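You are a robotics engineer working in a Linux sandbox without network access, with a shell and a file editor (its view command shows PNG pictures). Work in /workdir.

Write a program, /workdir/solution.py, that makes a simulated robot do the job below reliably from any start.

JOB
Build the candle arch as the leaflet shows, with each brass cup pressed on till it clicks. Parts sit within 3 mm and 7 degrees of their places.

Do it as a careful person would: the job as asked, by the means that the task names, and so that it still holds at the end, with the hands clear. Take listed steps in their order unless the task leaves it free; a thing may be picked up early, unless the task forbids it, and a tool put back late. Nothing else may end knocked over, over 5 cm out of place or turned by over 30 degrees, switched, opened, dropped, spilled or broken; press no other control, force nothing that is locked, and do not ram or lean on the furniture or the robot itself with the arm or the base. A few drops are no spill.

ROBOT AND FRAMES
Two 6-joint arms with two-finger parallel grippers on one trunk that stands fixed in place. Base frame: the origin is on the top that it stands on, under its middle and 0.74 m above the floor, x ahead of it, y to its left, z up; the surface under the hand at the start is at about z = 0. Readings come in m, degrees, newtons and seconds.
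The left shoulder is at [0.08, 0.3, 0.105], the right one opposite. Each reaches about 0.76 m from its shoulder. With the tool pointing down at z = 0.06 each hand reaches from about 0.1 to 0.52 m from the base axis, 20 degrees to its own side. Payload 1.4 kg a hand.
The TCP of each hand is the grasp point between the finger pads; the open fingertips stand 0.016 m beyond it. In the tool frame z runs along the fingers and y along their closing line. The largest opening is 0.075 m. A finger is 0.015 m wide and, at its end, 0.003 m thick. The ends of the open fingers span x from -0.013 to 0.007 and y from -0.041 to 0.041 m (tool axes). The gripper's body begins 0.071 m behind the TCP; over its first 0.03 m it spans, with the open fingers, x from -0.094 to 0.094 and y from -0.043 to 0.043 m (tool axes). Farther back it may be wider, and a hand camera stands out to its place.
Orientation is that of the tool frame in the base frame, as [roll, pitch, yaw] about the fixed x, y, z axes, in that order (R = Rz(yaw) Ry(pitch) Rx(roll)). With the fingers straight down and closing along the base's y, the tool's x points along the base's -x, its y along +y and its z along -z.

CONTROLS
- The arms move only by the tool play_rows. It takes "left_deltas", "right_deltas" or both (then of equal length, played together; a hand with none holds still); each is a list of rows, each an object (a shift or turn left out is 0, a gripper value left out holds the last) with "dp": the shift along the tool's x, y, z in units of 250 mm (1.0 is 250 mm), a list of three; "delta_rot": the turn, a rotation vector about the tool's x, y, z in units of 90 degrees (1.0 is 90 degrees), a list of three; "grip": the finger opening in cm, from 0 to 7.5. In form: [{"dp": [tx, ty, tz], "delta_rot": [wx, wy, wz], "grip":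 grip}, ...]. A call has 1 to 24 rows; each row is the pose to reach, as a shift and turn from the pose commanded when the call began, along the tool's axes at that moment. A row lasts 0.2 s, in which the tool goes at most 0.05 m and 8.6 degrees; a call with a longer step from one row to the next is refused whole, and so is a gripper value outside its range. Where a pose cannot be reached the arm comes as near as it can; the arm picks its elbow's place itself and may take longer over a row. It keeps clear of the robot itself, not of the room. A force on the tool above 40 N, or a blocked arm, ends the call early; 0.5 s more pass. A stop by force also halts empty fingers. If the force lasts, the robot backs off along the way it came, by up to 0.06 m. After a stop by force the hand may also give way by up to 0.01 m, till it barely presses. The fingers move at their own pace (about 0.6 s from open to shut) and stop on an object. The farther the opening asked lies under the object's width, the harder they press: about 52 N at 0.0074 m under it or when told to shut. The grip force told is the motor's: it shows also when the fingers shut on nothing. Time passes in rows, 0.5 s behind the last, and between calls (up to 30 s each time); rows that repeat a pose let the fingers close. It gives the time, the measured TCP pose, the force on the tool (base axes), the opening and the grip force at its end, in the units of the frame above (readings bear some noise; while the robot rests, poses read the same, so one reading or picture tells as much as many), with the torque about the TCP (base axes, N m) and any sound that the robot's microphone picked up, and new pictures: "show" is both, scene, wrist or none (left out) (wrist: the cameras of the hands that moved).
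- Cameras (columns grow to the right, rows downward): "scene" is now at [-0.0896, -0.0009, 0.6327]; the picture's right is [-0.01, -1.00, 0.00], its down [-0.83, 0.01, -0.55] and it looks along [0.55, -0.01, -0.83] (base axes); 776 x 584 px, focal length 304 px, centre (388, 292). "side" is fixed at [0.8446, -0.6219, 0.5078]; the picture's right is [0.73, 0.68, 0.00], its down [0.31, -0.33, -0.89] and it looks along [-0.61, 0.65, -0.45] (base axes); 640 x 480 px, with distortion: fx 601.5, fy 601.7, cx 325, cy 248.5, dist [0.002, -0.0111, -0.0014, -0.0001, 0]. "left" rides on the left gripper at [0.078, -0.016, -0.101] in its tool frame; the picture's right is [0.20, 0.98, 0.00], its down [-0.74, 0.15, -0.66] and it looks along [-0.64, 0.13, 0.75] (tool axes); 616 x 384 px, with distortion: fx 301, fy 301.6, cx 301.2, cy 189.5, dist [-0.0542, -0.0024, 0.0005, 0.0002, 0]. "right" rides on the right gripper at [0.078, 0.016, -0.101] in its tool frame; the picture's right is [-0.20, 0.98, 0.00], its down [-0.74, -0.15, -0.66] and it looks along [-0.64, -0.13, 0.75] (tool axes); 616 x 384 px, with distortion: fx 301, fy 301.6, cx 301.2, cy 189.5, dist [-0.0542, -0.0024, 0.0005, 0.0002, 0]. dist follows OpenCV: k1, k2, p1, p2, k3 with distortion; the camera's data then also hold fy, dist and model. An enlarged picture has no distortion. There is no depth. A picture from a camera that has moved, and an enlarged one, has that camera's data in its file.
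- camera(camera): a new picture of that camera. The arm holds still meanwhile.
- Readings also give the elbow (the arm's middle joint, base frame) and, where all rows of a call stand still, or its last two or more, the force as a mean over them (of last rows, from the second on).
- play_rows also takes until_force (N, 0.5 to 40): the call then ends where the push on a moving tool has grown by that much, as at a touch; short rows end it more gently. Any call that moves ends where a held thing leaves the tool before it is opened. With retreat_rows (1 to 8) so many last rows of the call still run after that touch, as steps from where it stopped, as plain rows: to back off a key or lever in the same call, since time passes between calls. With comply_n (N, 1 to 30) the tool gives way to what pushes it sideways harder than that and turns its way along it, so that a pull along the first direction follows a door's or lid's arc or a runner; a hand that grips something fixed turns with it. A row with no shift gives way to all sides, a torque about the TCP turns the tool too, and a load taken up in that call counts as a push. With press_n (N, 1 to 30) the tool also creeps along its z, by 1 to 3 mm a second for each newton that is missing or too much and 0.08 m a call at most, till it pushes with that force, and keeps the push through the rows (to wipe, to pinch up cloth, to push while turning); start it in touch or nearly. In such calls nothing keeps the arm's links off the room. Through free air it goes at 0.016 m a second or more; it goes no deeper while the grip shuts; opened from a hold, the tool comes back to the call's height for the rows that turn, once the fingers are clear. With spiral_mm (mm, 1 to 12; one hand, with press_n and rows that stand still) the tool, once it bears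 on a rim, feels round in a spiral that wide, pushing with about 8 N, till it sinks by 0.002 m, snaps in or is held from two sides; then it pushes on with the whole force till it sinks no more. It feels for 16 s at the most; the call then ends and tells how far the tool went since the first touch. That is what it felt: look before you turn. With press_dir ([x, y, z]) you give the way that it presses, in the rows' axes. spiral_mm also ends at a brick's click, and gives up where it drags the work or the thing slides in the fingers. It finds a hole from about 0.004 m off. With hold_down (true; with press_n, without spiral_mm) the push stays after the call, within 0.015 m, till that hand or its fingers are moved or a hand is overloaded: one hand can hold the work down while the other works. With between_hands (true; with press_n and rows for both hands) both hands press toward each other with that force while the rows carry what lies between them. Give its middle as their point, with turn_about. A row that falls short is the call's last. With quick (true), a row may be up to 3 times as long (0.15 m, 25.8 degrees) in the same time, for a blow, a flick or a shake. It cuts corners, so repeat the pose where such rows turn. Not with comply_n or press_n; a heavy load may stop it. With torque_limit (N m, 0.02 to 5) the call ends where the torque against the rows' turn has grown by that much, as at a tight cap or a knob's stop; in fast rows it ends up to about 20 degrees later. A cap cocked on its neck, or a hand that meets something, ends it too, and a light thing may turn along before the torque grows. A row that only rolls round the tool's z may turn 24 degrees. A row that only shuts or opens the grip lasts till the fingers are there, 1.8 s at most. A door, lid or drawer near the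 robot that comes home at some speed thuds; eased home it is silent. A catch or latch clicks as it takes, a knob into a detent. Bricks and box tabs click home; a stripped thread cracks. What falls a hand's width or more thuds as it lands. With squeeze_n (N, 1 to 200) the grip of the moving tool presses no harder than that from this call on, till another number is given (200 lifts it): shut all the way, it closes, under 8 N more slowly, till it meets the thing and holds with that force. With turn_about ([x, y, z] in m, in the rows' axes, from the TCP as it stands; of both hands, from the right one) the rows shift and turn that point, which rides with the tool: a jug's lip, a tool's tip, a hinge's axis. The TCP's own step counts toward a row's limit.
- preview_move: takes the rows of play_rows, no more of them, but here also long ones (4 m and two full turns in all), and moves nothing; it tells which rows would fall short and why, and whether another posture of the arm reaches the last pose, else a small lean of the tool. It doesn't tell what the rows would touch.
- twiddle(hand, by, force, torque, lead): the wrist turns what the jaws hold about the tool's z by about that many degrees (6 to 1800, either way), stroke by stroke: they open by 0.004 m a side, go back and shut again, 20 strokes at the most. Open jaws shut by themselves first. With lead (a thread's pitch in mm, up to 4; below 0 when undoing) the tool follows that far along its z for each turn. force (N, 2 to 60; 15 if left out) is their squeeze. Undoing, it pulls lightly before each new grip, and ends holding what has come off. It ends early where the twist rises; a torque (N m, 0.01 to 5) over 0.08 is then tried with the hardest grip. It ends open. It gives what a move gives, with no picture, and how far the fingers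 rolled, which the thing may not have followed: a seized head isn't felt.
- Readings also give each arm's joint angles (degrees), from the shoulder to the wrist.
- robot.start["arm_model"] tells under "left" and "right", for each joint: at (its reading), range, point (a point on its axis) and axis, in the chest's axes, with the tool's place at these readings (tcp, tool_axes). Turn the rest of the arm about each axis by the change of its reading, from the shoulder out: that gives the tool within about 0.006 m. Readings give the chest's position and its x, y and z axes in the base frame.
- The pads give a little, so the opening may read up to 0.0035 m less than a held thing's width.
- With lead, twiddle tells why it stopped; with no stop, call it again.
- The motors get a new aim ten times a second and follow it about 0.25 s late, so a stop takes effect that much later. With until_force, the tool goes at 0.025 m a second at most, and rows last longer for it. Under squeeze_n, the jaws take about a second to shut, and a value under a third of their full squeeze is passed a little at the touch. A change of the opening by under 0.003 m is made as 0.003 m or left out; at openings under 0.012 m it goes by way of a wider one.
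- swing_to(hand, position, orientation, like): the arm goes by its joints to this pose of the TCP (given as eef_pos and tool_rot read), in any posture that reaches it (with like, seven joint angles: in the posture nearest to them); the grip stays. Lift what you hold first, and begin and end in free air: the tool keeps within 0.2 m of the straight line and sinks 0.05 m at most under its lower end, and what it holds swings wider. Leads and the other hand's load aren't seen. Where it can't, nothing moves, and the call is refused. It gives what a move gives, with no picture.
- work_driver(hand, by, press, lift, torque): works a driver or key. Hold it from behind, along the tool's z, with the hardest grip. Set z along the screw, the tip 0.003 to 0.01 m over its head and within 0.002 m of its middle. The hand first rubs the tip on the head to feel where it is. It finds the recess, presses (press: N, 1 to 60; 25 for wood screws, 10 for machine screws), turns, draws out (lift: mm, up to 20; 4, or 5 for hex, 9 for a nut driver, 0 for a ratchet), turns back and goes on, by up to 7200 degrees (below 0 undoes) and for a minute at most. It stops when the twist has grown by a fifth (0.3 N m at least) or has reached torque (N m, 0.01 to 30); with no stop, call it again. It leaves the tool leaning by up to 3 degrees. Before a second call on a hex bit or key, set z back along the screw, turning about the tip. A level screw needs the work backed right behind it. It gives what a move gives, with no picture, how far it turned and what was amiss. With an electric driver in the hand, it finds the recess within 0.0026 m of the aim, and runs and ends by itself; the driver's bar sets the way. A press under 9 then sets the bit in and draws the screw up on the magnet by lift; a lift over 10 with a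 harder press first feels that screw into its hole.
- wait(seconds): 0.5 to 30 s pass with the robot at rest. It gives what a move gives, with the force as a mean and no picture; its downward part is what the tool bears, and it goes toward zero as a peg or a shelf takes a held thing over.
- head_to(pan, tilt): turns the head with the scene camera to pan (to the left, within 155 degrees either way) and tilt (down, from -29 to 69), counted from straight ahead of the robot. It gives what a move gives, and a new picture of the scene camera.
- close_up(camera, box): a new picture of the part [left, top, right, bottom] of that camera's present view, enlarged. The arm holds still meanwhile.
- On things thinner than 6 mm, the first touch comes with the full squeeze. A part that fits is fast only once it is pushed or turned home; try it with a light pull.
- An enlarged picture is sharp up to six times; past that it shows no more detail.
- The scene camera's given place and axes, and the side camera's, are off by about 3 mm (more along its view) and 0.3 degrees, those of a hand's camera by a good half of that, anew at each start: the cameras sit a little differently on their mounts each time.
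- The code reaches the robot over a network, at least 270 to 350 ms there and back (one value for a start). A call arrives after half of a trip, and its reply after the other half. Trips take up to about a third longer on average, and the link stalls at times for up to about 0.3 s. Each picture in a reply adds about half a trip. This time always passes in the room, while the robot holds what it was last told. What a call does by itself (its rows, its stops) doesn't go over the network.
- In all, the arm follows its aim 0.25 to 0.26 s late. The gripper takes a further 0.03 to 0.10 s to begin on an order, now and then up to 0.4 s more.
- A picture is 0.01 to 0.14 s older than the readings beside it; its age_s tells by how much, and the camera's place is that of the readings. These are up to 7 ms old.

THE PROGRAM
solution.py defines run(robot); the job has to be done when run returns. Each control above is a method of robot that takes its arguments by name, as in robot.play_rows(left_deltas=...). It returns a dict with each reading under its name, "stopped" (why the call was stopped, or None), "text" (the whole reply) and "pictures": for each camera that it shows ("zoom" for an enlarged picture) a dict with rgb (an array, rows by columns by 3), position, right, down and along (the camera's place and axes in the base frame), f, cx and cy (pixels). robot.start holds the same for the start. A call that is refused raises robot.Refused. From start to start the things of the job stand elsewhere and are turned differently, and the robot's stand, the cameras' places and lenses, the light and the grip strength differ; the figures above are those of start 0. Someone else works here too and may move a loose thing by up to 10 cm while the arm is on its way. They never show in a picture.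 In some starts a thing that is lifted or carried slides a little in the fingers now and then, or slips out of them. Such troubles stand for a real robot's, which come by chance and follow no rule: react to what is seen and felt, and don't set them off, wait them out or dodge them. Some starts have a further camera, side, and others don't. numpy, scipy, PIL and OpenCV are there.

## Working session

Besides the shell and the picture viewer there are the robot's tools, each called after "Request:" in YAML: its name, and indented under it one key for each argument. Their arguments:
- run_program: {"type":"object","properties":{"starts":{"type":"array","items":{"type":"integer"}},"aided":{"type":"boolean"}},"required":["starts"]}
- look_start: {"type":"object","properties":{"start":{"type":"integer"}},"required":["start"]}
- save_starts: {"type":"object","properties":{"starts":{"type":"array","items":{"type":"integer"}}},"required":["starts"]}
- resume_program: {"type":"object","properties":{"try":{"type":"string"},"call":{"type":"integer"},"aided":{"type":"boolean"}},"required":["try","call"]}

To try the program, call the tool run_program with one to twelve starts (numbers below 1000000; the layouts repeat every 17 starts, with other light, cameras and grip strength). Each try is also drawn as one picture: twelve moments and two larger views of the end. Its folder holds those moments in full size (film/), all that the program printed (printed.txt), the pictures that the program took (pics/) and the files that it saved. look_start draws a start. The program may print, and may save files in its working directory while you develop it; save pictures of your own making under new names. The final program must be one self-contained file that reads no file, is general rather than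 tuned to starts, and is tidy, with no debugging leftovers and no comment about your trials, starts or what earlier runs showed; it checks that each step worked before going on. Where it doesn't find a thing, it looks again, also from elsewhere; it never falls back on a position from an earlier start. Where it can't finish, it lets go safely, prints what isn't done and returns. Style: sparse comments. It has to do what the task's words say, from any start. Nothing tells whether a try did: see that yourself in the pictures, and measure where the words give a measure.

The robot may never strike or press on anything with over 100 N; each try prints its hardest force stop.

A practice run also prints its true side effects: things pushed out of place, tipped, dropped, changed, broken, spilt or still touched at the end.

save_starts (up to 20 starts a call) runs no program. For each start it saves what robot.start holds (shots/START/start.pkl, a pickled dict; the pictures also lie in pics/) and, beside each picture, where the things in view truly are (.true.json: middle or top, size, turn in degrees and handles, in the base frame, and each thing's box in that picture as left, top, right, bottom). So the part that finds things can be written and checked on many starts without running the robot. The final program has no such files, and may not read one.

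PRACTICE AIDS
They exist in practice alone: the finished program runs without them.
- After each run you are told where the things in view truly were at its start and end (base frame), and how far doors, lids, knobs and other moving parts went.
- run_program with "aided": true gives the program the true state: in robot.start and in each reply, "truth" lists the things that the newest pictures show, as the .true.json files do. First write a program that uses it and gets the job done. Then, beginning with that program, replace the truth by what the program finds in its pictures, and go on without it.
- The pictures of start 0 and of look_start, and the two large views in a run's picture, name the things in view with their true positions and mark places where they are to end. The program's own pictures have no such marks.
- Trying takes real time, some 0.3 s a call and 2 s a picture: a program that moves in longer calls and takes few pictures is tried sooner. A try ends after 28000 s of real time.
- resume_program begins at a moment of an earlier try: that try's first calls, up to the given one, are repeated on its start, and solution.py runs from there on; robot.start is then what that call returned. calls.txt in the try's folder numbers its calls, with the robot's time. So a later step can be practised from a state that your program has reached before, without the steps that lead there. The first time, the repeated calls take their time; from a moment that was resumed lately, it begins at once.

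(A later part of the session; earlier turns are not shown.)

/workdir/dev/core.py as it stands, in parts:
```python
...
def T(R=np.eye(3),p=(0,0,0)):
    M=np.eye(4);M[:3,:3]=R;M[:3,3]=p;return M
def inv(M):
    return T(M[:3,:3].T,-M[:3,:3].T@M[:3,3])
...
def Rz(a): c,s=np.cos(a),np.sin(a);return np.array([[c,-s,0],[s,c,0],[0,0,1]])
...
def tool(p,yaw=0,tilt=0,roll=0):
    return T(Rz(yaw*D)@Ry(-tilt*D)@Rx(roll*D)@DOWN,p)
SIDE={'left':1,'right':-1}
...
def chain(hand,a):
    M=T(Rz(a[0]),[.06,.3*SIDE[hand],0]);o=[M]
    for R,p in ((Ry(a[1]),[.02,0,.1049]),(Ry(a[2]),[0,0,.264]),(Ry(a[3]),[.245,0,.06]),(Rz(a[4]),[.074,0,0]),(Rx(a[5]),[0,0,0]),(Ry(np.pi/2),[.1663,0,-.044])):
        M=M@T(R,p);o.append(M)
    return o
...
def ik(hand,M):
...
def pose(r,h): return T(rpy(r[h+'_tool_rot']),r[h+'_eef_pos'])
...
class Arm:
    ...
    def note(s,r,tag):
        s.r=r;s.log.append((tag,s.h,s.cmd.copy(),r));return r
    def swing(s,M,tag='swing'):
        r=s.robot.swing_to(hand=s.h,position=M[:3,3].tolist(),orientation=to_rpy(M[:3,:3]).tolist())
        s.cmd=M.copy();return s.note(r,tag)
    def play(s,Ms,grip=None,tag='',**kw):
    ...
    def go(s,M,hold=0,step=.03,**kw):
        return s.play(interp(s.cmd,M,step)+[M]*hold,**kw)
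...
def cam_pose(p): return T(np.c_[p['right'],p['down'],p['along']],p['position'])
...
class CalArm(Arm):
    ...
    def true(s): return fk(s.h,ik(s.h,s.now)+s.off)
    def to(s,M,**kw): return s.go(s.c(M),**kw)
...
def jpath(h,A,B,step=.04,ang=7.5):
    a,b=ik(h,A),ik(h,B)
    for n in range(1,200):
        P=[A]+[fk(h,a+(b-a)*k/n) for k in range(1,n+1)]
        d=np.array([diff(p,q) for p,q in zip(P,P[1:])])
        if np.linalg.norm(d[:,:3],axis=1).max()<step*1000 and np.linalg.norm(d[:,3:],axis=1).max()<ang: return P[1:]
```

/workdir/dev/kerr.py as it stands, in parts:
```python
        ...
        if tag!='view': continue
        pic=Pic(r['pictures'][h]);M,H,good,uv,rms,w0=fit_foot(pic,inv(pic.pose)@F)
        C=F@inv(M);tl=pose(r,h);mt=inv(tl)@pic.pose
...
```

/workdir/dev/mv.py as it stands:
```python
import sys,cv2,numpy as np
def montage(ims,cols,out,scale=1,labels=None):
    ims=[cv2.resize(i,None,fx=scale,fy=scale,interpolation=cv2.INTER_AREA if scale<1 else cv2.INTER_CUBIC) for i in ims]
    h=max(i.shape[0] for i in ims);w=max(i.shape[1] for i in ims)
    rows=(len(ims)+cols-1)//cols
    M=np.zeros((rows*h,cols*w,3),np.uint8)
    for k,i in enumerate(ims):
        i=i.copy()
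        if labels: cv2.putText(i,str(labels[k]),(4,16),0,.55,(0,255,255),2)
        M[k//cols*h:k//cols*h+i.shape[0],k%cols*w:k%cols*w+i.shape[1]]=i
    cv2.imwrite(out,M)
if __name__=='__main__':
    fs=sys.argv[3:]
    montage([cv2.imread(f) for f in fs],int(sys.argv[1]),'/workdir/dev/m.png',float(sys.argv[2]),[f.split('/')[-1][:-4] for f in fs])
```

View /workdir/dev/m.png

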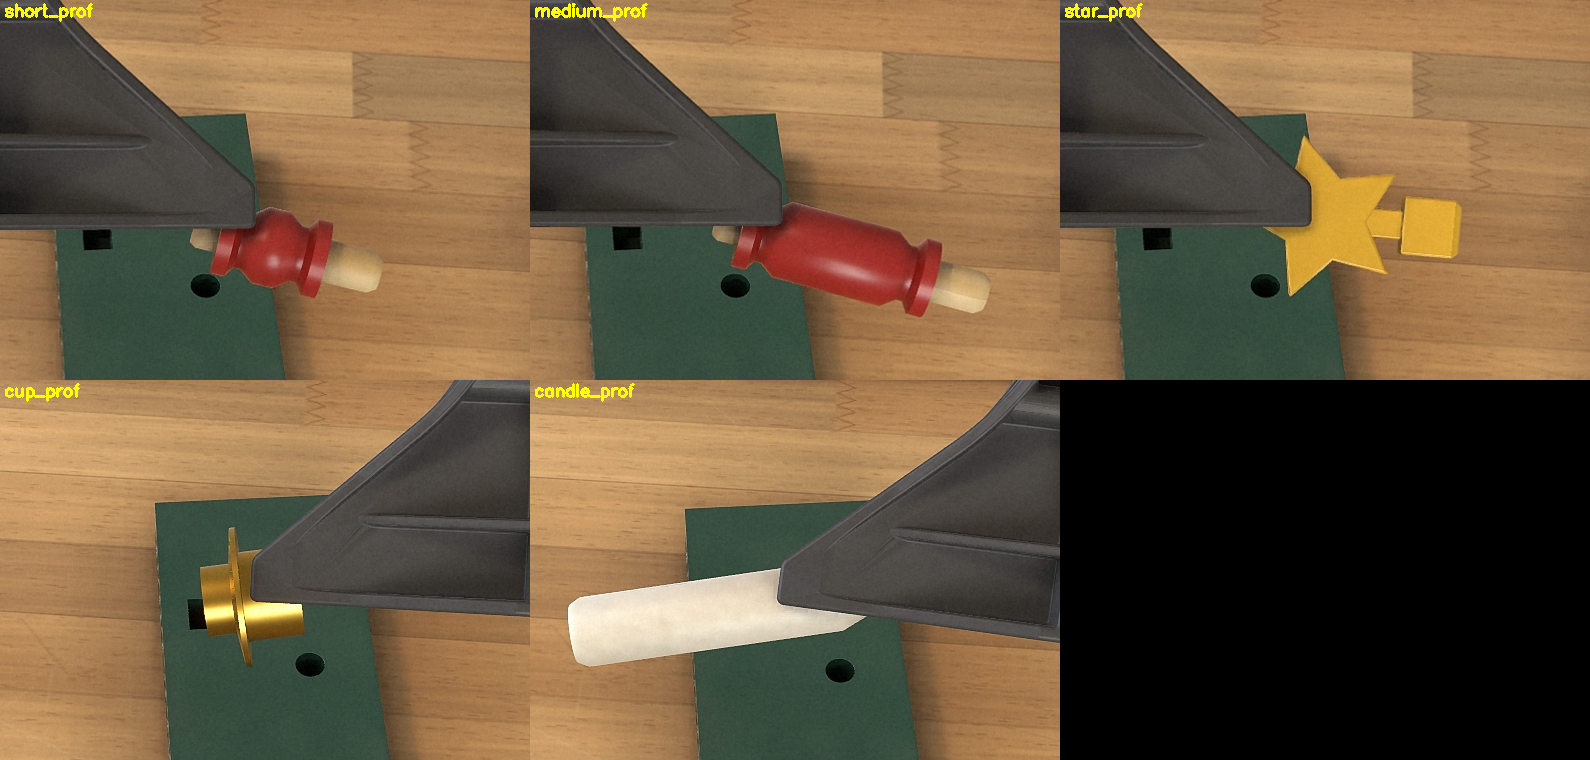

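View /workdir/dev/m1.png

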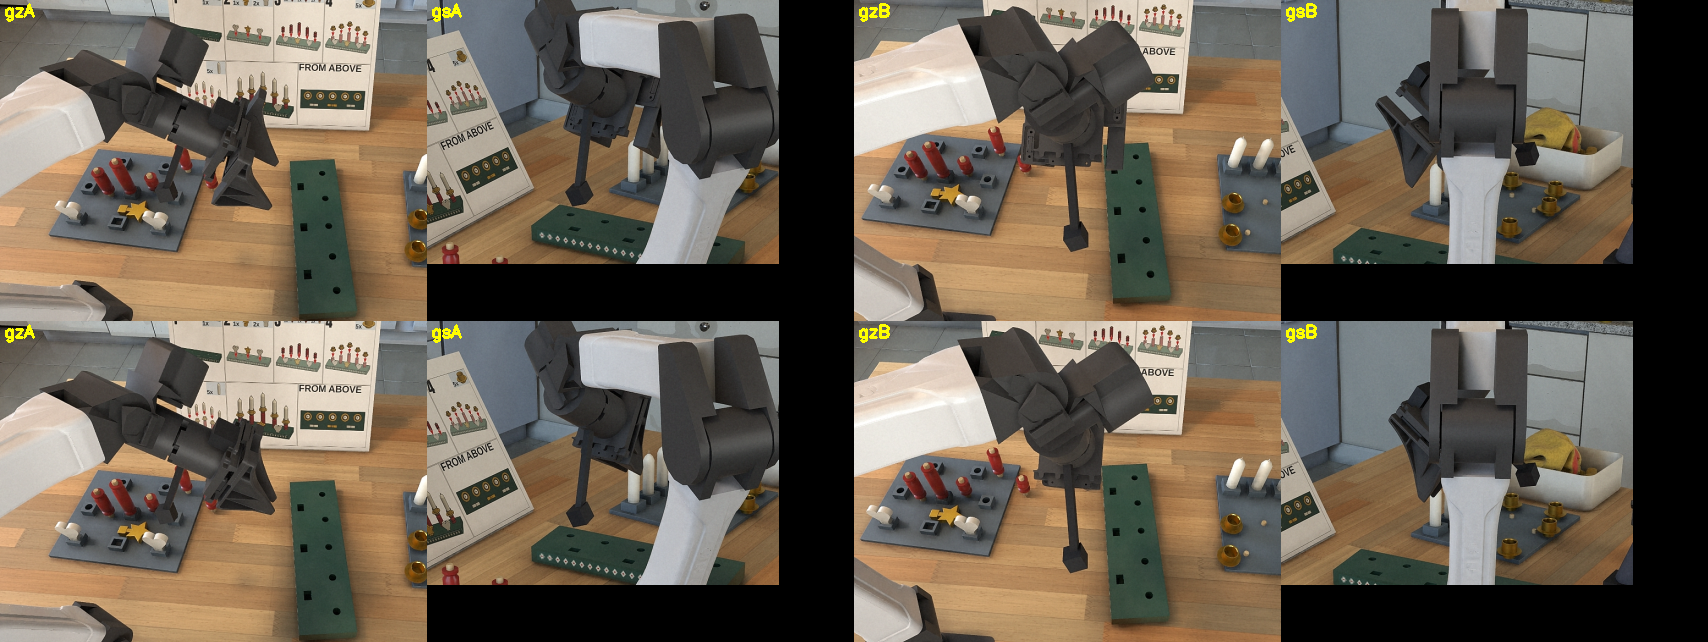

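View /workdir/dev/m2.png

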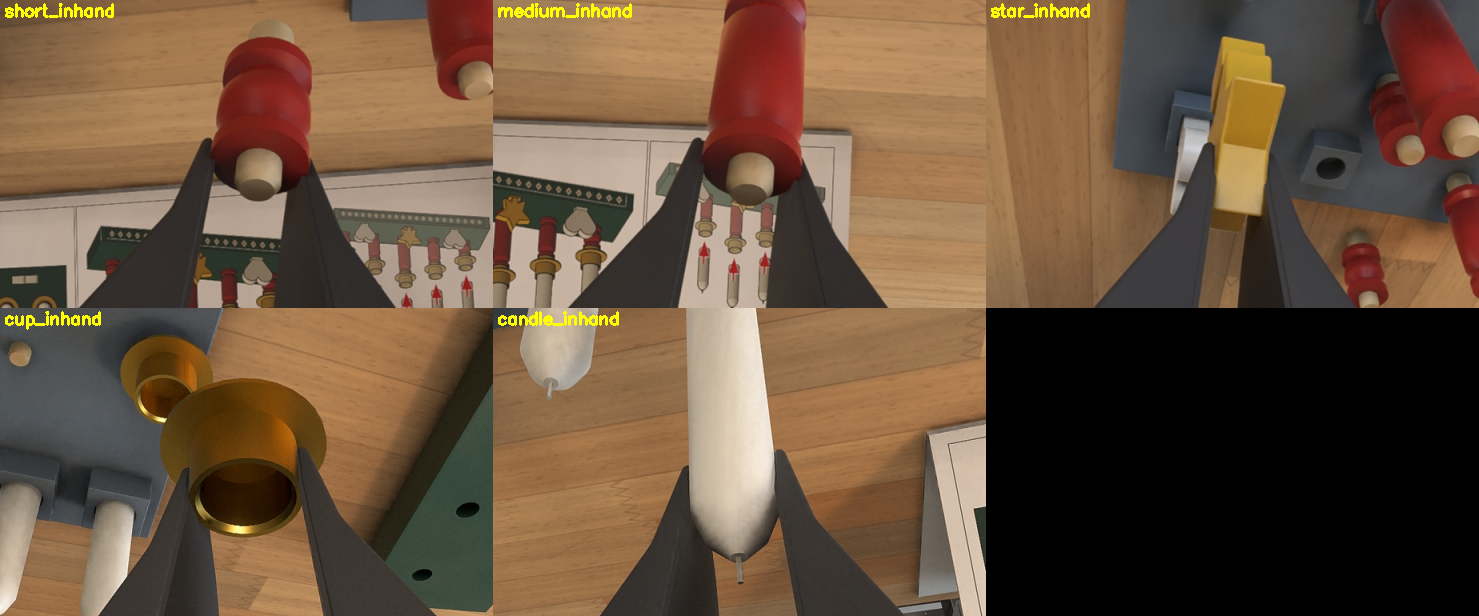

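```bash
cd /workdir; cat > dev/t1.py <<'EOF'
import sys;sys.path.insert(0,'/workdir/dev')
from core import *
from mv import montage
log=pickle.load(open('runs/006_start4/log.pkl','rb'))
P={l[0]:l[3]['pictures']['zoom'] for l in log if l[0].endswith('_prof')}
P.update({l[0]:l[3]['pictures']['zoom'] for l in pickle.load(open('runs/005_start4/log.pkl','rb')) if l[0].endswith('_prof')})
out=[]
# bottom centre px (in full zoom picture), a second point on the axis, px per mm
for k,b,t,s,W in (('short',(381+150,274+100),(191+150,238+100),3.575,14),('medium',(990-530+150,292+100),(713-530+150,233+100),3.62,14),('cup',(204+150,601-380+100),(300+150,589-380+100),3.5,22),('candle',(571-530+150,633-380+100),(850-530+150,592-380+100),3.5,13),('star',(1461-1060+150,230+100),(1290-1060+150,216+100),3.6,26),('heart',(406/.8,(1665-1401)/.8),(260/.8,(1652-1401)/.8),3.8,24)):
    b=np.array(b,float);d=np.array(t)-b;d/=np.linalg.norm(d);n=np.array([-d[1],d[0]]);Z=9
    A=np.c_[n*s/Z,-d*s/Z,b-n*s*W+d*s*84]
    im=cv2.warpAffine(P[k+'_prof']['rgb'][:,:,::-1],A,(2*W*Z,88*Z),flags=cv2.WARP_INVERSE_MAP|cv2.INTER_CUBIC)
    for z in range(0,85,2):
        y=(84-z)*Z
        for x in range(-W//2*2,W,2):
            c=(0,255,255) if z%10==0 or x%10==0 else (255,120,0)
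            cv2.circle(im,((W+x)*Z,y),1,c,-1)
        if z%10==0: cv2.putText(im,str(z),(0,y),0,.4,(255,255,255),1)
    out.append(im)
cv2.imwrite('dev/m.png',np.hstack(out))
print(P['short_prof']['f'])
EOF
python3 dev/t1.py
```

```text
1767.1
```

View /workdir/dev/m.png

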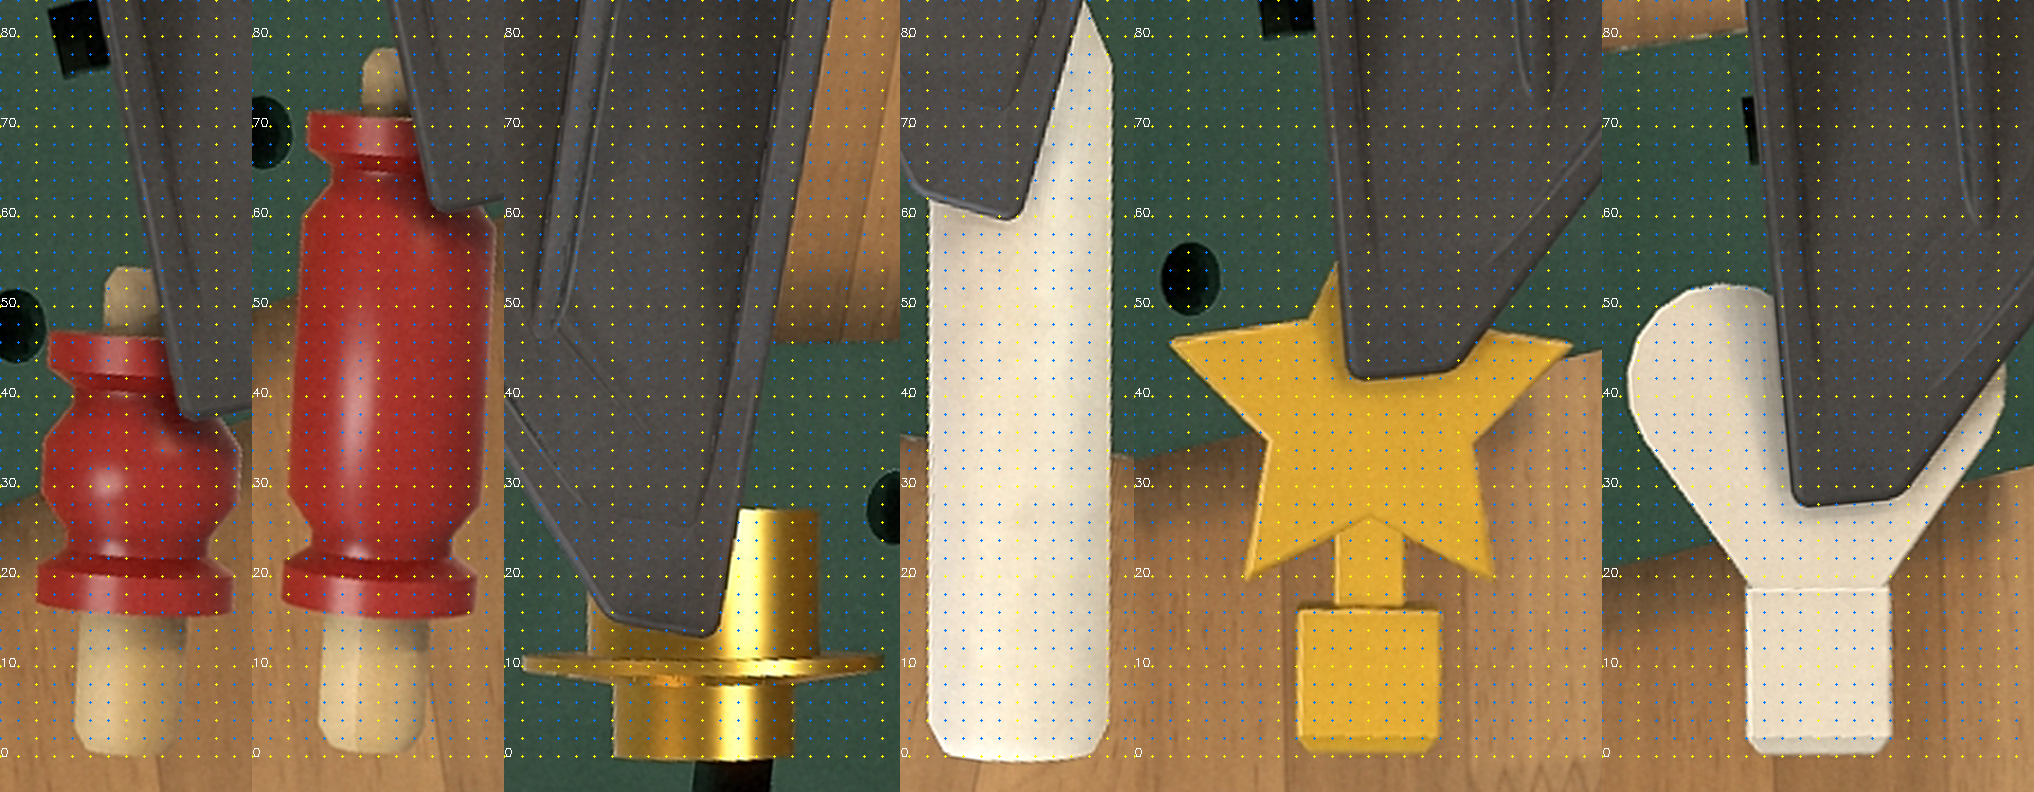

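```bash
cd /workdir
cat > dev/t1.py <<'EOF'
import sys;sys.path.insert(0,'/workdir/dev')
from core import *
from mv import montage
log=pickle.load(open('runs/006_start4/log.pkl','rb'))
def ortho(p,F,W,H,res):
    K=np.array([[p['f'],0,p['cx']],[0,p['f'],p['cy']],[0,0,1]])
    P=K@(inv(cam_pose(p))@F)[:3][:,[0,1,3]]
    im=cv2.warpPerspective(p['rgb'][:,:,::-1],P@np.array([[res,0,-W/2*res],[0,-res,H/2*res],[0,0,1]]),(W,H),flags=cv2.WARP_INVERSE_MAP|cv2.INTER_CUBIC)
    s=round(.01/res)
    for x in range(W//2%s,W,s):
        for y in range(H//2%s,H,s): cv2.circle(im,(x,y),1,(0,255,255) if (x-W//2)%(5*s)==0 or (y-H//2)%(5*s)==0 else (255,120,0),-1)
    return im
P={l[0]:l[3]['pictures']['zoom'] for l in log if l[0][:4]=='tray'}
montage([ortho(P['trayL'],T(Rz(-93*D),[.341,.36,.008]),900,750,1/3000),ortho(P['trayR'],T(Rz(-90*D),[.34,-.285,.008]),900,750,1/3000)],2,'dev/m.png')
# stiffness
AX=[2,1,1,1,2,0]
def jac(h,a):
    c=chain(h,a);return np.array([np.r_[np.cross(c[j][:3,AX[j]],c[-1][:3,3]-c[j][:3,3]),c[j][:3,AX[j]]] for j in range(6)]).T
for run in ('006_start4','004_start8','004_start5','003_start0'):
    log=pickle.load(open(f'runs/{run}/log.pkl','rb'))
    for h in SIDE:
        X=[];Y=[]
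        for tag,hh,cmd,r in log:
            if hh==h and cmd is not None and ik(h,cmd) is not None and 'reach' not in r['text']:
                a=ik(h,pose(r,h));X.append(a-ik(h,cmd));Y.append(jac(h,a).T@np.r_[r[h+'_wrist_force'],r[h+'_wrist_torque']])
        if len(X)<5: continue
        X=np.array(X);Y=np.array(Y)
        print(run,h,len(X),'K',((X*Y).sum(0)/(X*X).sum(0)).round(0),'mean',(np.median(X,0)/D).round(2),'mad',(np.median(np.abs(X-np.median(X,0)),0)/D).round(2))
        i=np.abs(Y).sum(1).argmax();print('    ',(X[i]/D).round(2),Y[i].round(2))
EOF
python3 dev/t1.py
```

```text
006_start4 left 56 K [ 6. 42. 78. -3.  7.  2.] mean [ 0.04 -0.07 -0.03  0.07 -0.01 -0.03] mad [0.07 0.11 0.18 0.26 0.17 0.1 ]
     [ 0.05 -0.57 -1.05  2.15  0.31  0.06] [-0.43 -5.3  -6.42  0.24  0.3  -0.03]
006_start4 right 32 K [  2. 243. 184.   4.   3.   1.] mean [-0.04 -0.01  0.04  0.12  0.14 -0.02] mad [0.05 0.1  0.14 0.2  0.15 0.19]
     [ 0.03 -1.29 -0.76  1.84  0.23  0.01] [-0.17 -8.57 -6.    0.28  0.1  -0.02]
004_start8 left 22 K [ -9. -10.  39. -18.   4.   1.] mean [-0.   -0.02 -0.03 -0.14 -0.06 -0.04] mad [0.13 0.21 0.17 0.21 0.2  0.24]
     [ 0.19 -0.26  0.33 -0.35 -0.21  0.55] [-0.23  0.26  0.87  0.62 -0.14  0.08]
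004_start8 right 22 K [ 18. -34.  61. -31.   0.   6.] mean [ 0.03  0.02  0.02 -0.2  -0.14 -0.06] mad [0.06 0.14 0.26 0.39 0.25 0.36]
     [ 0.05 -0.23  0.28 -0.33 -0.12 -0.18] [ 0.19  0.54  1.05  0.75 -0.08 -0.08]
004_start5 left 22 K [  3. -14.  12. -14.   2.   1.] mean [ 0.01  0.11 -0.1  -0.1  -0.01 -0.15] mad [0.12 0.2  0.24 0.28 0.2  0.16]
     [-0.05 -0.02 -0.09 -0.56  0.53 -0.22] [-0.36  0.13  0.88  0.91 -0.12 -0.06]
004_start5 right 22 K [-3.  2. -7.  4.  5.  4.] mean [ 0.02  0.02 -0.09 -0.06  0.08 -0.18] mad [0.08 0.13 0.17 0.21 0.31 0.25]
     [ 0.19  0.03  0.3  -0.21 -0.4   0.23] [-0.42 -0.44 -1.08 -0.8  -0.24  0.04]
003_start0 left 78 K [ 10. -22.  75. -45.   1.   6.] mean [ 0.04  0.1  -0.04  0.06 -0.08 -0.17] mad [0.05 0.13 0.14 0.22 0.09 0.12]
     [ 0.06 -0.16  0.17  0.2   0.05  0.15] [0.45 0.34 0.75 0.5  0.24 0.08]
```

View /workdir/dev/m.png

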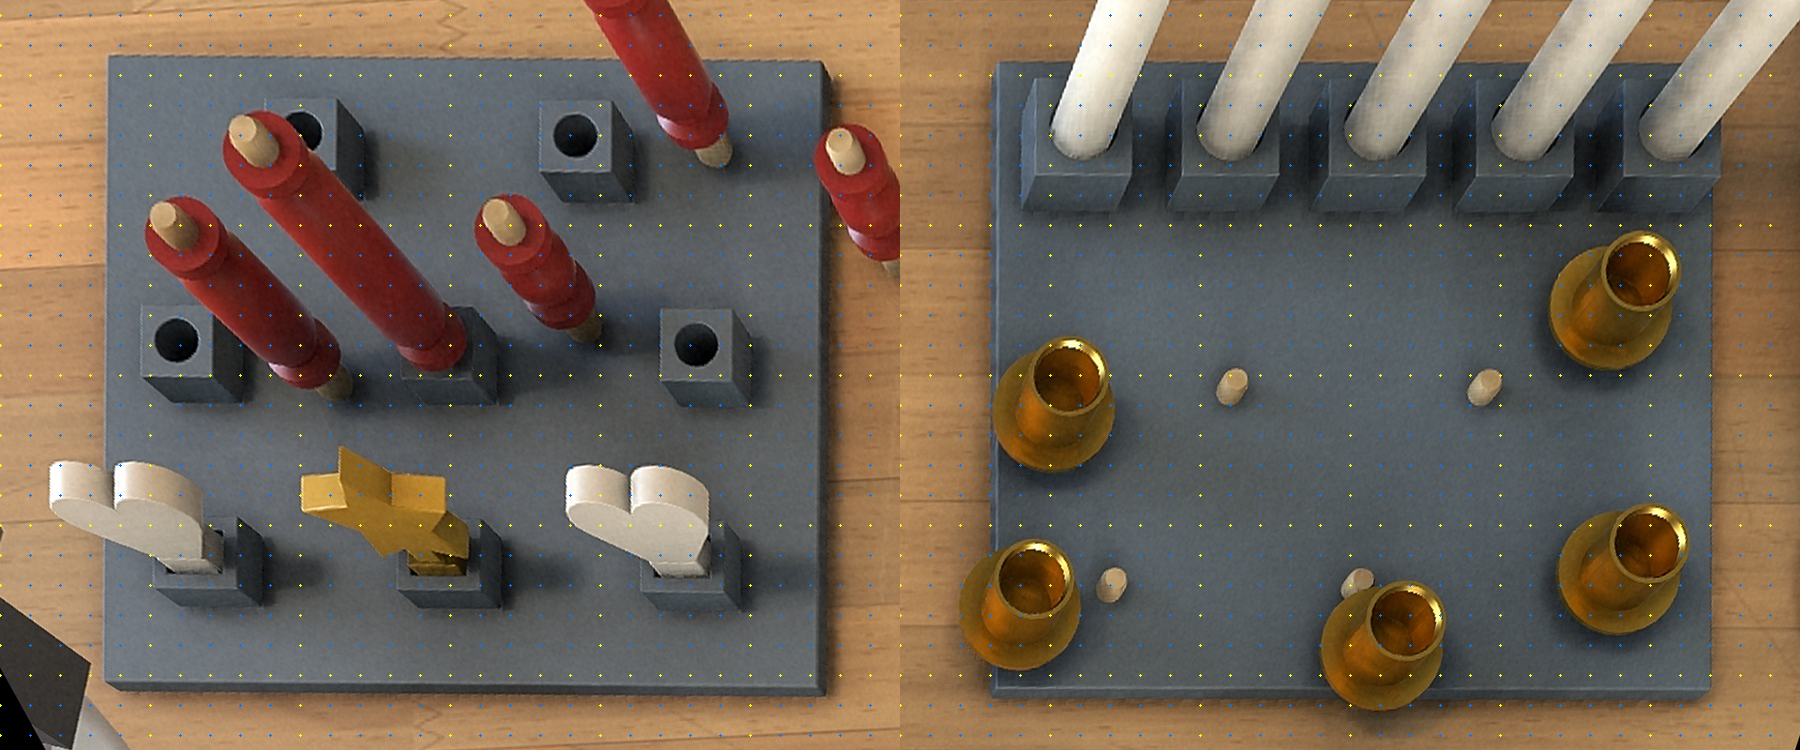

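```bash
cd /workdir; cat >> dev/core.py <<'EOF'
AX=[2,1,1,1,2,0]
def jac(h,a,p=(0,0,0)):
    c=chain(h,a);e=(c[-1]@np.r_[p,1])[:3];return np.array([np.r_[np.cross(c[j][:3,AX[j]],e-c[j][:3,3]),c[j][:3,AX[j]]] for j in range(6)]).T
EOF
cat > solution.py <<'EOF'
import sys,os,time
sys.path.insert(0,'/workdir/dev')
from core import *
def run(robot):
    log=[];cal=pickle.load(open('/workdir/dev/cal.pkl','rb'))
    L=CalArm(robot,'left',log);L.off=cal[5,'left'][:6]*D
    def rep(tag):
        a=ik('left',L.now);r=L.r;F=np.r_[r['left_wrist_force'],r['left_wrist_torque']]
        print(tag,'dq',((a-ik('left',L.cmd))/D).round(2),'tau',(jac('left',a,[0,0,.016])[:3].T@F[:3]).round(2),'F',F[:3],'p',(L.true[:3,3]*1000).round(1),r['stopped'])
    try:
        L.to(tool([.38,.29,.17],0,15));L.play(jpath('left',L.cmd,L.c(tool([.22,.02,.15],-60,15))),grip=0)
        for yaw,tilt,roll in ((-60,10,0),(-60,35,0),(-60,10,25),(-20,10,-20)):
            G=tool([.22,.02,.017],yaw,tilt,roll)
            L.to(T(p=[0,0,.02])@G);L.to(G,step=.01,hold=1);rep('touch')
            for d in (4,8,12):
                L.to(T(p=[0,0,-d/1000])@G,step=.002,hold=2);rep(f'{yaw,tilt,roll} {d}')
                if L.r['left_wrist_force'][2]>22: break
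            L.note(robot.wait(seconds=3),'w');rep('wait')
            L.to(T(p=[0,0,.02])@G,hold=1);rep('up')
        G=tool([.22,.02,.025],-60,35)
        L.to(G);r=L.play([L.cmd]*10,press_n=20,press_dir=(L.cmd[:3,:3].T@[0,0,-1]).tolist());rep('press_n');print(r['text'][-900:])
        r=L.play([L.cmd]*2);rep('after')
        L.swing(L.c(T(p=[0,0,.005])@G));rep('swing')
        r=L.to(T(p=[0,0,-.03])@G,step=.004,until_force=6);rep('until');print(r['text'][-500:])
        r=L.play([L.cmd]*2);rep('after')
        r=L.go(T(p=[0,0,.05])@L.cmd);rep('after')
    finally:
        pickle.dump(log,open('log.pkl','wb'))
EOF
```

```text
(no output)
```

Request:
run_program:
  starts: [5]
  aided: true

```text
start 5: the program ran to its end; ended at 67 s after 34 calls; force stops 0; side effects: none; picture: runs/007_start5/film.png
truly, at the start (base frame, m): candle arch foot middle [0.341, 0.042, 0.014], turned -94.0 degrees; short column middle [0.395, 0.23, 0.035], turned 19.0 degrees; medium column middle [0.437, 0.433, 0.047], turned 41.0 degrees; tall column middle [0.34, 0.345, 0.06], turned -90.0 degrees; medium column middle [0.411, 0.345, 0.047], turned -170.0 degrees; short column middle [0.228, 0.47, 0.027], turned 173.0 degrees; wooden heart middle [0.272, 0.425, 0.034], turned -90.0 degrees; wooden star middle [0.272, 0.345, 0.039], turned -90.0 degrees; wooden heart middle [0.272, 0.265, 0.034], turned -90.0 degrees; arch candle middle [0.41, -0.189, 0.052], turned -90.0 degrees; arch candle middle [0.41, -0.237, 0.052], turned -90.0 degrees; arch candle middle [0.41, -0.285, 0.052], turned -90.0 degrees; arch candle middle [0.41, -0.333, 0.052], turned -90.0 degrees; arch candle middle [0.41, -0.381, 0.052], turned -90.0 degrees; brass candle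 cup middle [0.324, -0.168, 0.022], turned -148.0 degrees; brass candle cup middle [0.181, -0.306, 0.014], turned 130.0 degrees
truly, at the end (base frame, m): candle arch foot middle [0.341, 0.042, 0.014], turned -94.0 degrees; short column middle [0.395, 0.23, 0.035], turned 19.0 degrees; medium column middle [0.437, 0.433, 0.047], turned 41.0 degrees; tall column middle [0.34, 0.345, 0.06], turned -90.0 degrees; medium column middle [0.411, 0.345, 0.047], turned -170.0 degrees; short column middle [0.228, 0.47, 0.027], turned 173.0 degrees; wooden heart middle [0.272, 0.425, 0.034], turned -90.0 degrees; wooden star middle [0.272, 0.345, 0.039], turned -90.0 degrees; wooden heart middle [0.272, 0.265, 0.034], turned -90.0 degrees; arch candle middle [0.41, -0.189, 0.052], turned -90.0 degrees; arch candle middle [0.41, -0.237, 0.052], turned -90.0 degrees; arch candle middle [0.41, -0.285, 0.052], turned -90.0 degrees; arch candle middle [0.41, -0.333, 0.052], turned -90.0 degrees; arch candle middle [0.41, -0.381, 0.052], turned -90.0 degrees; brass candle cup middle [0.324, -0.168, 0.022], turned -148.0 degrees; brass candle cup middle [0.181, -0.306, 0.014], turned 130.0 degrees
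ss_n dq [-0.21  0.79  1.1  -1.68  0.17 -0.51] tau [-0.07 -6.25 -3.71 -0.29 -0.03 -0.  ] F [-5.6  9.8 22.1] p [218.4  20.6  17.7] None
time: 59.9
left_eef_pos: [0.2217, 0.0034, 0.0291]
left_tool_rot: [-175.0, 39.0, 130.1]
left_wrist_force: [-5.6, 9.8, 22.1]
left_mean force: [-4.83, 8.36, 19.56]
left_wrist_torque: [0.2, 0.12, 0.01]
left_finger_gap: 0.0
left_grip_force: 40.0
left_joint angles: [61.3, -4.3, 0.0, 137.8, 7.2, 92.2, 8.9]
left_elbow: [0.06, 0.3001, 0.3678]
right_eef_pos: [0.3993, -0.2974, 0.1312]
right_tool_rot: [179.6, 0.4, -179.5]
right_wrist_force: [0.7, 0.6, 0.4]
right_mean force: [-0.13, -0.01, 0.01]
right_wrist_torque: [-0.06, 0.03, -0.02]
right_finger_gap: 0.075
right_grip_force: 0.0
right_joint angles: [0.3, 24.9, 0.0, 72.7, 82.0, 89.6, -0.2]
right_elbow: [0.1909, -0.2991, 0.3449]
left joints allow a turn about the tool's z of: [130.0, -110.0]
chest position: [-0.0002, 0.0001, 0.1051]
chest axes: [[1.0, 0.0, 0.0002], [0.0, 1.0, 0.0], [-0.0002, 0.0, 1.0]]
head pan, tilt: [4.8, 54.8]
after dq [-0.21  0.79  1.1  -1.68  0.17 -0.51] tau [ 0.22 -6.52 -4.03 -0.42  0.12  0.03] F [-4.8 10.1 22.9] p [218.4  20.6  17.7] None
swing dq [-0.11  0.02  0.17 -0.18  0.13 -0.41] tau [0.2  0.23 0.26 0.1  0.11 0.03] F [ 0.5  0.3 -0.7] p [219.4  20.   29.3] None
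STOP stopped in row 5 (left hand): the force on the tool changed by as much as was asked; the commanded pose now lies on the row's line, as far along as the tool got
until dq [ 0.09 -3.86 -2.98  6.74  0.09 -0.32] tau [-0.12 -0.46  0.09  0.25 -0.06 -0.01] F [-1.4  1.8  2. ] p [220.1  20.9  19.6] stopped in row 5 (left hand): the force on the tool changed by as much as was asked; the commanded pose now lies on the row's line, as far along as the tool got
t_finger_gap: 0.075
right_grip_force: 0.0
right_joint angles: [0.3, 24.9, 0.0, 72.7, 82.0, 89.6, -0.2]
right_elbow: [0.1909, -0.2991, 0.3449]
left joints allow a turn about the tool's z of: [130.0, -110.0]
chest position: [-0.0002, 0.0001, 0.1051]
chest axes: [[1.0, 0.0, 0.0], [0.0, 1.0, 0.0], [0.0, 0.0, 1.0]]
head pan, tilt: [4.8, 54.8]
stopped in row 5 (left hand): the force on the tool changed by as much as was asked; the commanded pose now lies on the row's line, as far along as the tool got
after dq [ 0.24 -3.86 -2.99  6.74 -0.17 -0.12] tau [-0.31  0.19  0.48  0.28 -0.16 -0.03] F [-1.3  0.5 -0.3] p [220.3  20.9  19.7] None
after dq [ 0.17 -2.53 -3.68  6.2  -0.3   0.12] tau [0.33 0.34 0.25 0.02 0.18 0.04] F [ 1.1  0.  -1.1] p [219.5  21.2  68.9] None
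```

```bash
cd /workdir; grep -v -e '^right_' -e '^left_' -e chest runs/007_start5/printed.txt | cut -c1-220
```

```text
touch dq [-0.03 -0.2  -0.05  0.34 -0.34  0.21] tau [ 0.06 -2.56 -2.39 -0.51  0.02 -0.  ] F [ 0.8 -1.1  7.5] p [218.7  20.3  18.2] None
(-60, 10, 0) 4 dq [-0.07 -0.42 -0.53  1.16 -0.25  0.17] tau [ 0.26 -3.79 -2.38  0.32  0.13  0.04] F [-0.4  2.3 12.4] p [218.6  20.5  17.4] None
(-60, 10, 0) 8 dq [-0.07 -0.79 -0.94  1.94 -0.25  0.17] tau [-0.14 -6.38 -5.06 -0.44 -0.09 -0.02] F [-0.3 -0.3 19.7] p [218.5  20.7  17. ] None
(-60, 10, 0) 12 dq [ 0.13 -0.94 -1.25  2.79 -0.31  0.16] tau [-0.12 -8.64 -6.36 -0.14 -0.09 -0.01] F [-1.   1.1 27.3] p [218.6  22.4  15. ] None
wait dq [ 0.13 -0.94 -1.25  2.79 -0.31  0.16] tau [ 0.07 -8.61 -6.18  0.01  0.01  0.01] F [-0.8  1.9 27.4] p [218.6  22.4  15. ] None
up dq [ 0.08  0.09  0.14 -0.02 -0.26  0.22] tau [-0.01  0.16  0.23  0.1  -0.01  0.  ] F [-0.2  0.3 -0.4] p [219.5  20.6  36. ] None
touch dq [ 0.2  -0.35 -0.41  1.09 -0.    0.03] tau [-0.03 -3.1  -1.68 -0.01 -0.01  0.  ] F [-3.1  5.4 11.1] p [220.4  21.6  19.2] None
(-60, 35, 0) 4 dq [ 0.19 -0.99 -0.54  1.74 -0.08  0.03] tau [-0.17 -6.5  -4.26 -0.59 -0.09 -0.03] F [-5.4  8.7 22.6] p [219.8  22.1  18.1] None
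wait dq [ 0.17 -0.99 -0.51  1.71 -0.07  0.02] tau [-0.47 -6.05 -3.81 -0.43 -0.25 -0.06] F [-6.1  8.2 21.2] p [219.7  22.1  18. ] None
up dq [ 0.1   0.1  -0.02  0.04 -0.01 -0.03] tau [-0.02  0.42  0.44  0.15 -0.01  0.  ] F [ 0.  -0.1 -1.3] p [220.4  20.4  36.5] None
touch dq [-0.01 -0.69  0.48 -0.12 -0.52  0.17] tau [-0.34  0.26  0.37  0.16 -0.23 -0.04] F [-1.3  0.3 -0.6] p [218.4  20.8  18.3] None
(-60, 10, 25) 4 dq [-0.2  -0.87  0.13  0.63  0.12  0.16] tau [-0.69 -2.82 -2.34 -0.24  0.31  0.06] F [-1.4 -1.6  8.6] p [218.8  21.5  17.5] None
(-60, 10, 25) 8 dq [-0.26 -1.09 -0.26  1.39  0.34  0.25] tau [-1.91 -5.19 -3.98 -0.16  0.25  0.06] F [-5.  -2.5 16.2] p [219.1  21.9  16.6] None
(-60, 10, 25) 12 dq [-0.47 -1.35 -0.59  2.2   0.81  0.14] tau [-3.   -7.84 -5.89 -0.12  0.36  0.1 ] F [-8.1 -3.5 24.7] p [218.9  22.4  16. ] None
wait dq [-0.48 -1.39 -0.54  2.13  0.8   0.25] tau [-2.94 -7.66 -5.5   0.11  0.34  0.11] F [-8.4 -2.6 24.4] p [218.9  22.4  16. ] None
up dq [ 0.09 -0.17  1.   -0.9   0.37  0.31] tau [ 0.02  0.35  0.29  0.02 -0.07 -0.02] F [ 0.   0.1 -1.1] p [221.   22.3  34.4] None
touch dq [ 0.1  -0.19 -0.17  0.5   0.37  0.23] tau [ 0.16 -1.33 -1.23 -0.29 -0.14 -0.05] F [0.4 0.2 4.1] p [221.   21.5  18. ] None
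(-20, 10, -20) 4 dq [ 0.09 -0.57 -0.48  1.24 -0.08  0.21] tau [ 1.06 -4.48 -3.64 -0.58 -0.24 -0.09] F [ 1.7  3.2 14.3] p [219.6  21.2  17.3] None
(-20, 10, -20) 8 dq [ 0.18 -1.01 -0.57  1.67 -0.4   0.23] tau [ 1.83 -7.1  -5.14 -0.43 -0.35 -0.08] F [ 1.9  7.4 23.4] p [219.   21.3  16. ] None
wait dq [ 0.17 -1.04 -0.54  1.65 -0.36  0.13] tau [ 2.33 -7.33 -5.72 -0.78 -0.13 -0.07] F [ 3.7  7.1 23.7] p [218.9  21.3  16. ] None
up dq [ 0.01  0.11 -0.1   0.27 -0.28  0.17] tau [ 0.1  -0.11 -0.04  0.03  0.03  0.01] F [0.1 0.4 0.4] p [219.1  20.2  36.9] None
press_n dq [-0.21  0.79  1.1  -1.68  0.17 -0.51] tau [-0.07 -6.25 -3.71 -0.29 -0.03 -0.  ] F [-5.6  9.8 22.1] p [218.4  20.6  17.7] None
time: 59.9
left joints allow a turn about the tool's z of: [130.0, -110.0]
head pan, tilt: [4.8, 54.8]
after dq [-0.21  0.79  1.1  -1.68  0.17 -0.51] tau [ 0.22 -6.52 -4.03 -0.42  0.12  0.03] F [-4.8 10.1 22.9] p [218.4  20.6  17.7] None
swing dq [-0.11  0.02  0.17 -0.18  0.13 -0.41] tau [0.2  0.23 0.26 0.1  0.11 0.03] F [ 0.5  0.3 -0.7] p [219.4  20.   29.3] None
STOP stopped in row 5 (left hand): the force on the tool changed by as much as was asked; the commanded pose now lies on the row's line, as far along as the tool got
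until dq [ 0.09 -3.86 -2.98  6.74  0.09 -0.32] tau [-0.12 -0.46  0.09  0.25 -0.06 -0.01] F [-1.4  1.8  2. ] p [220.1  20.9  19.6] stopped in row 5 (left hand): the force on the tool changed by as much as was asked; the c
t_finger_gap: 0.075
left joints allow a turn about the tool's z of: [130.0, -110.0]
head pan, tilt: [4.8, 54.8]
stopped in row 5 (left hand): the force on the tool changed by as much as was asked; the commanded pose now lies on the row's line, as far along as the tool got
after dq [ 0.24 -3.86 -2.99  6.74 -0.17 -0.12] tau [-0.31  0.19  0.48  0.28 -0.16 -0.03] F [-1.3  0.5 -0.3] p [220.3  20.9  19.7] None
after dq [ 0.17 -2.53 -3.68  6.2  -0.3   0.12] tau [0.33 0.34 0.25 0.02 0.18 0.04] F [ 1.1  0.  -1.1] p [219.5  21.2  68.9] None
```

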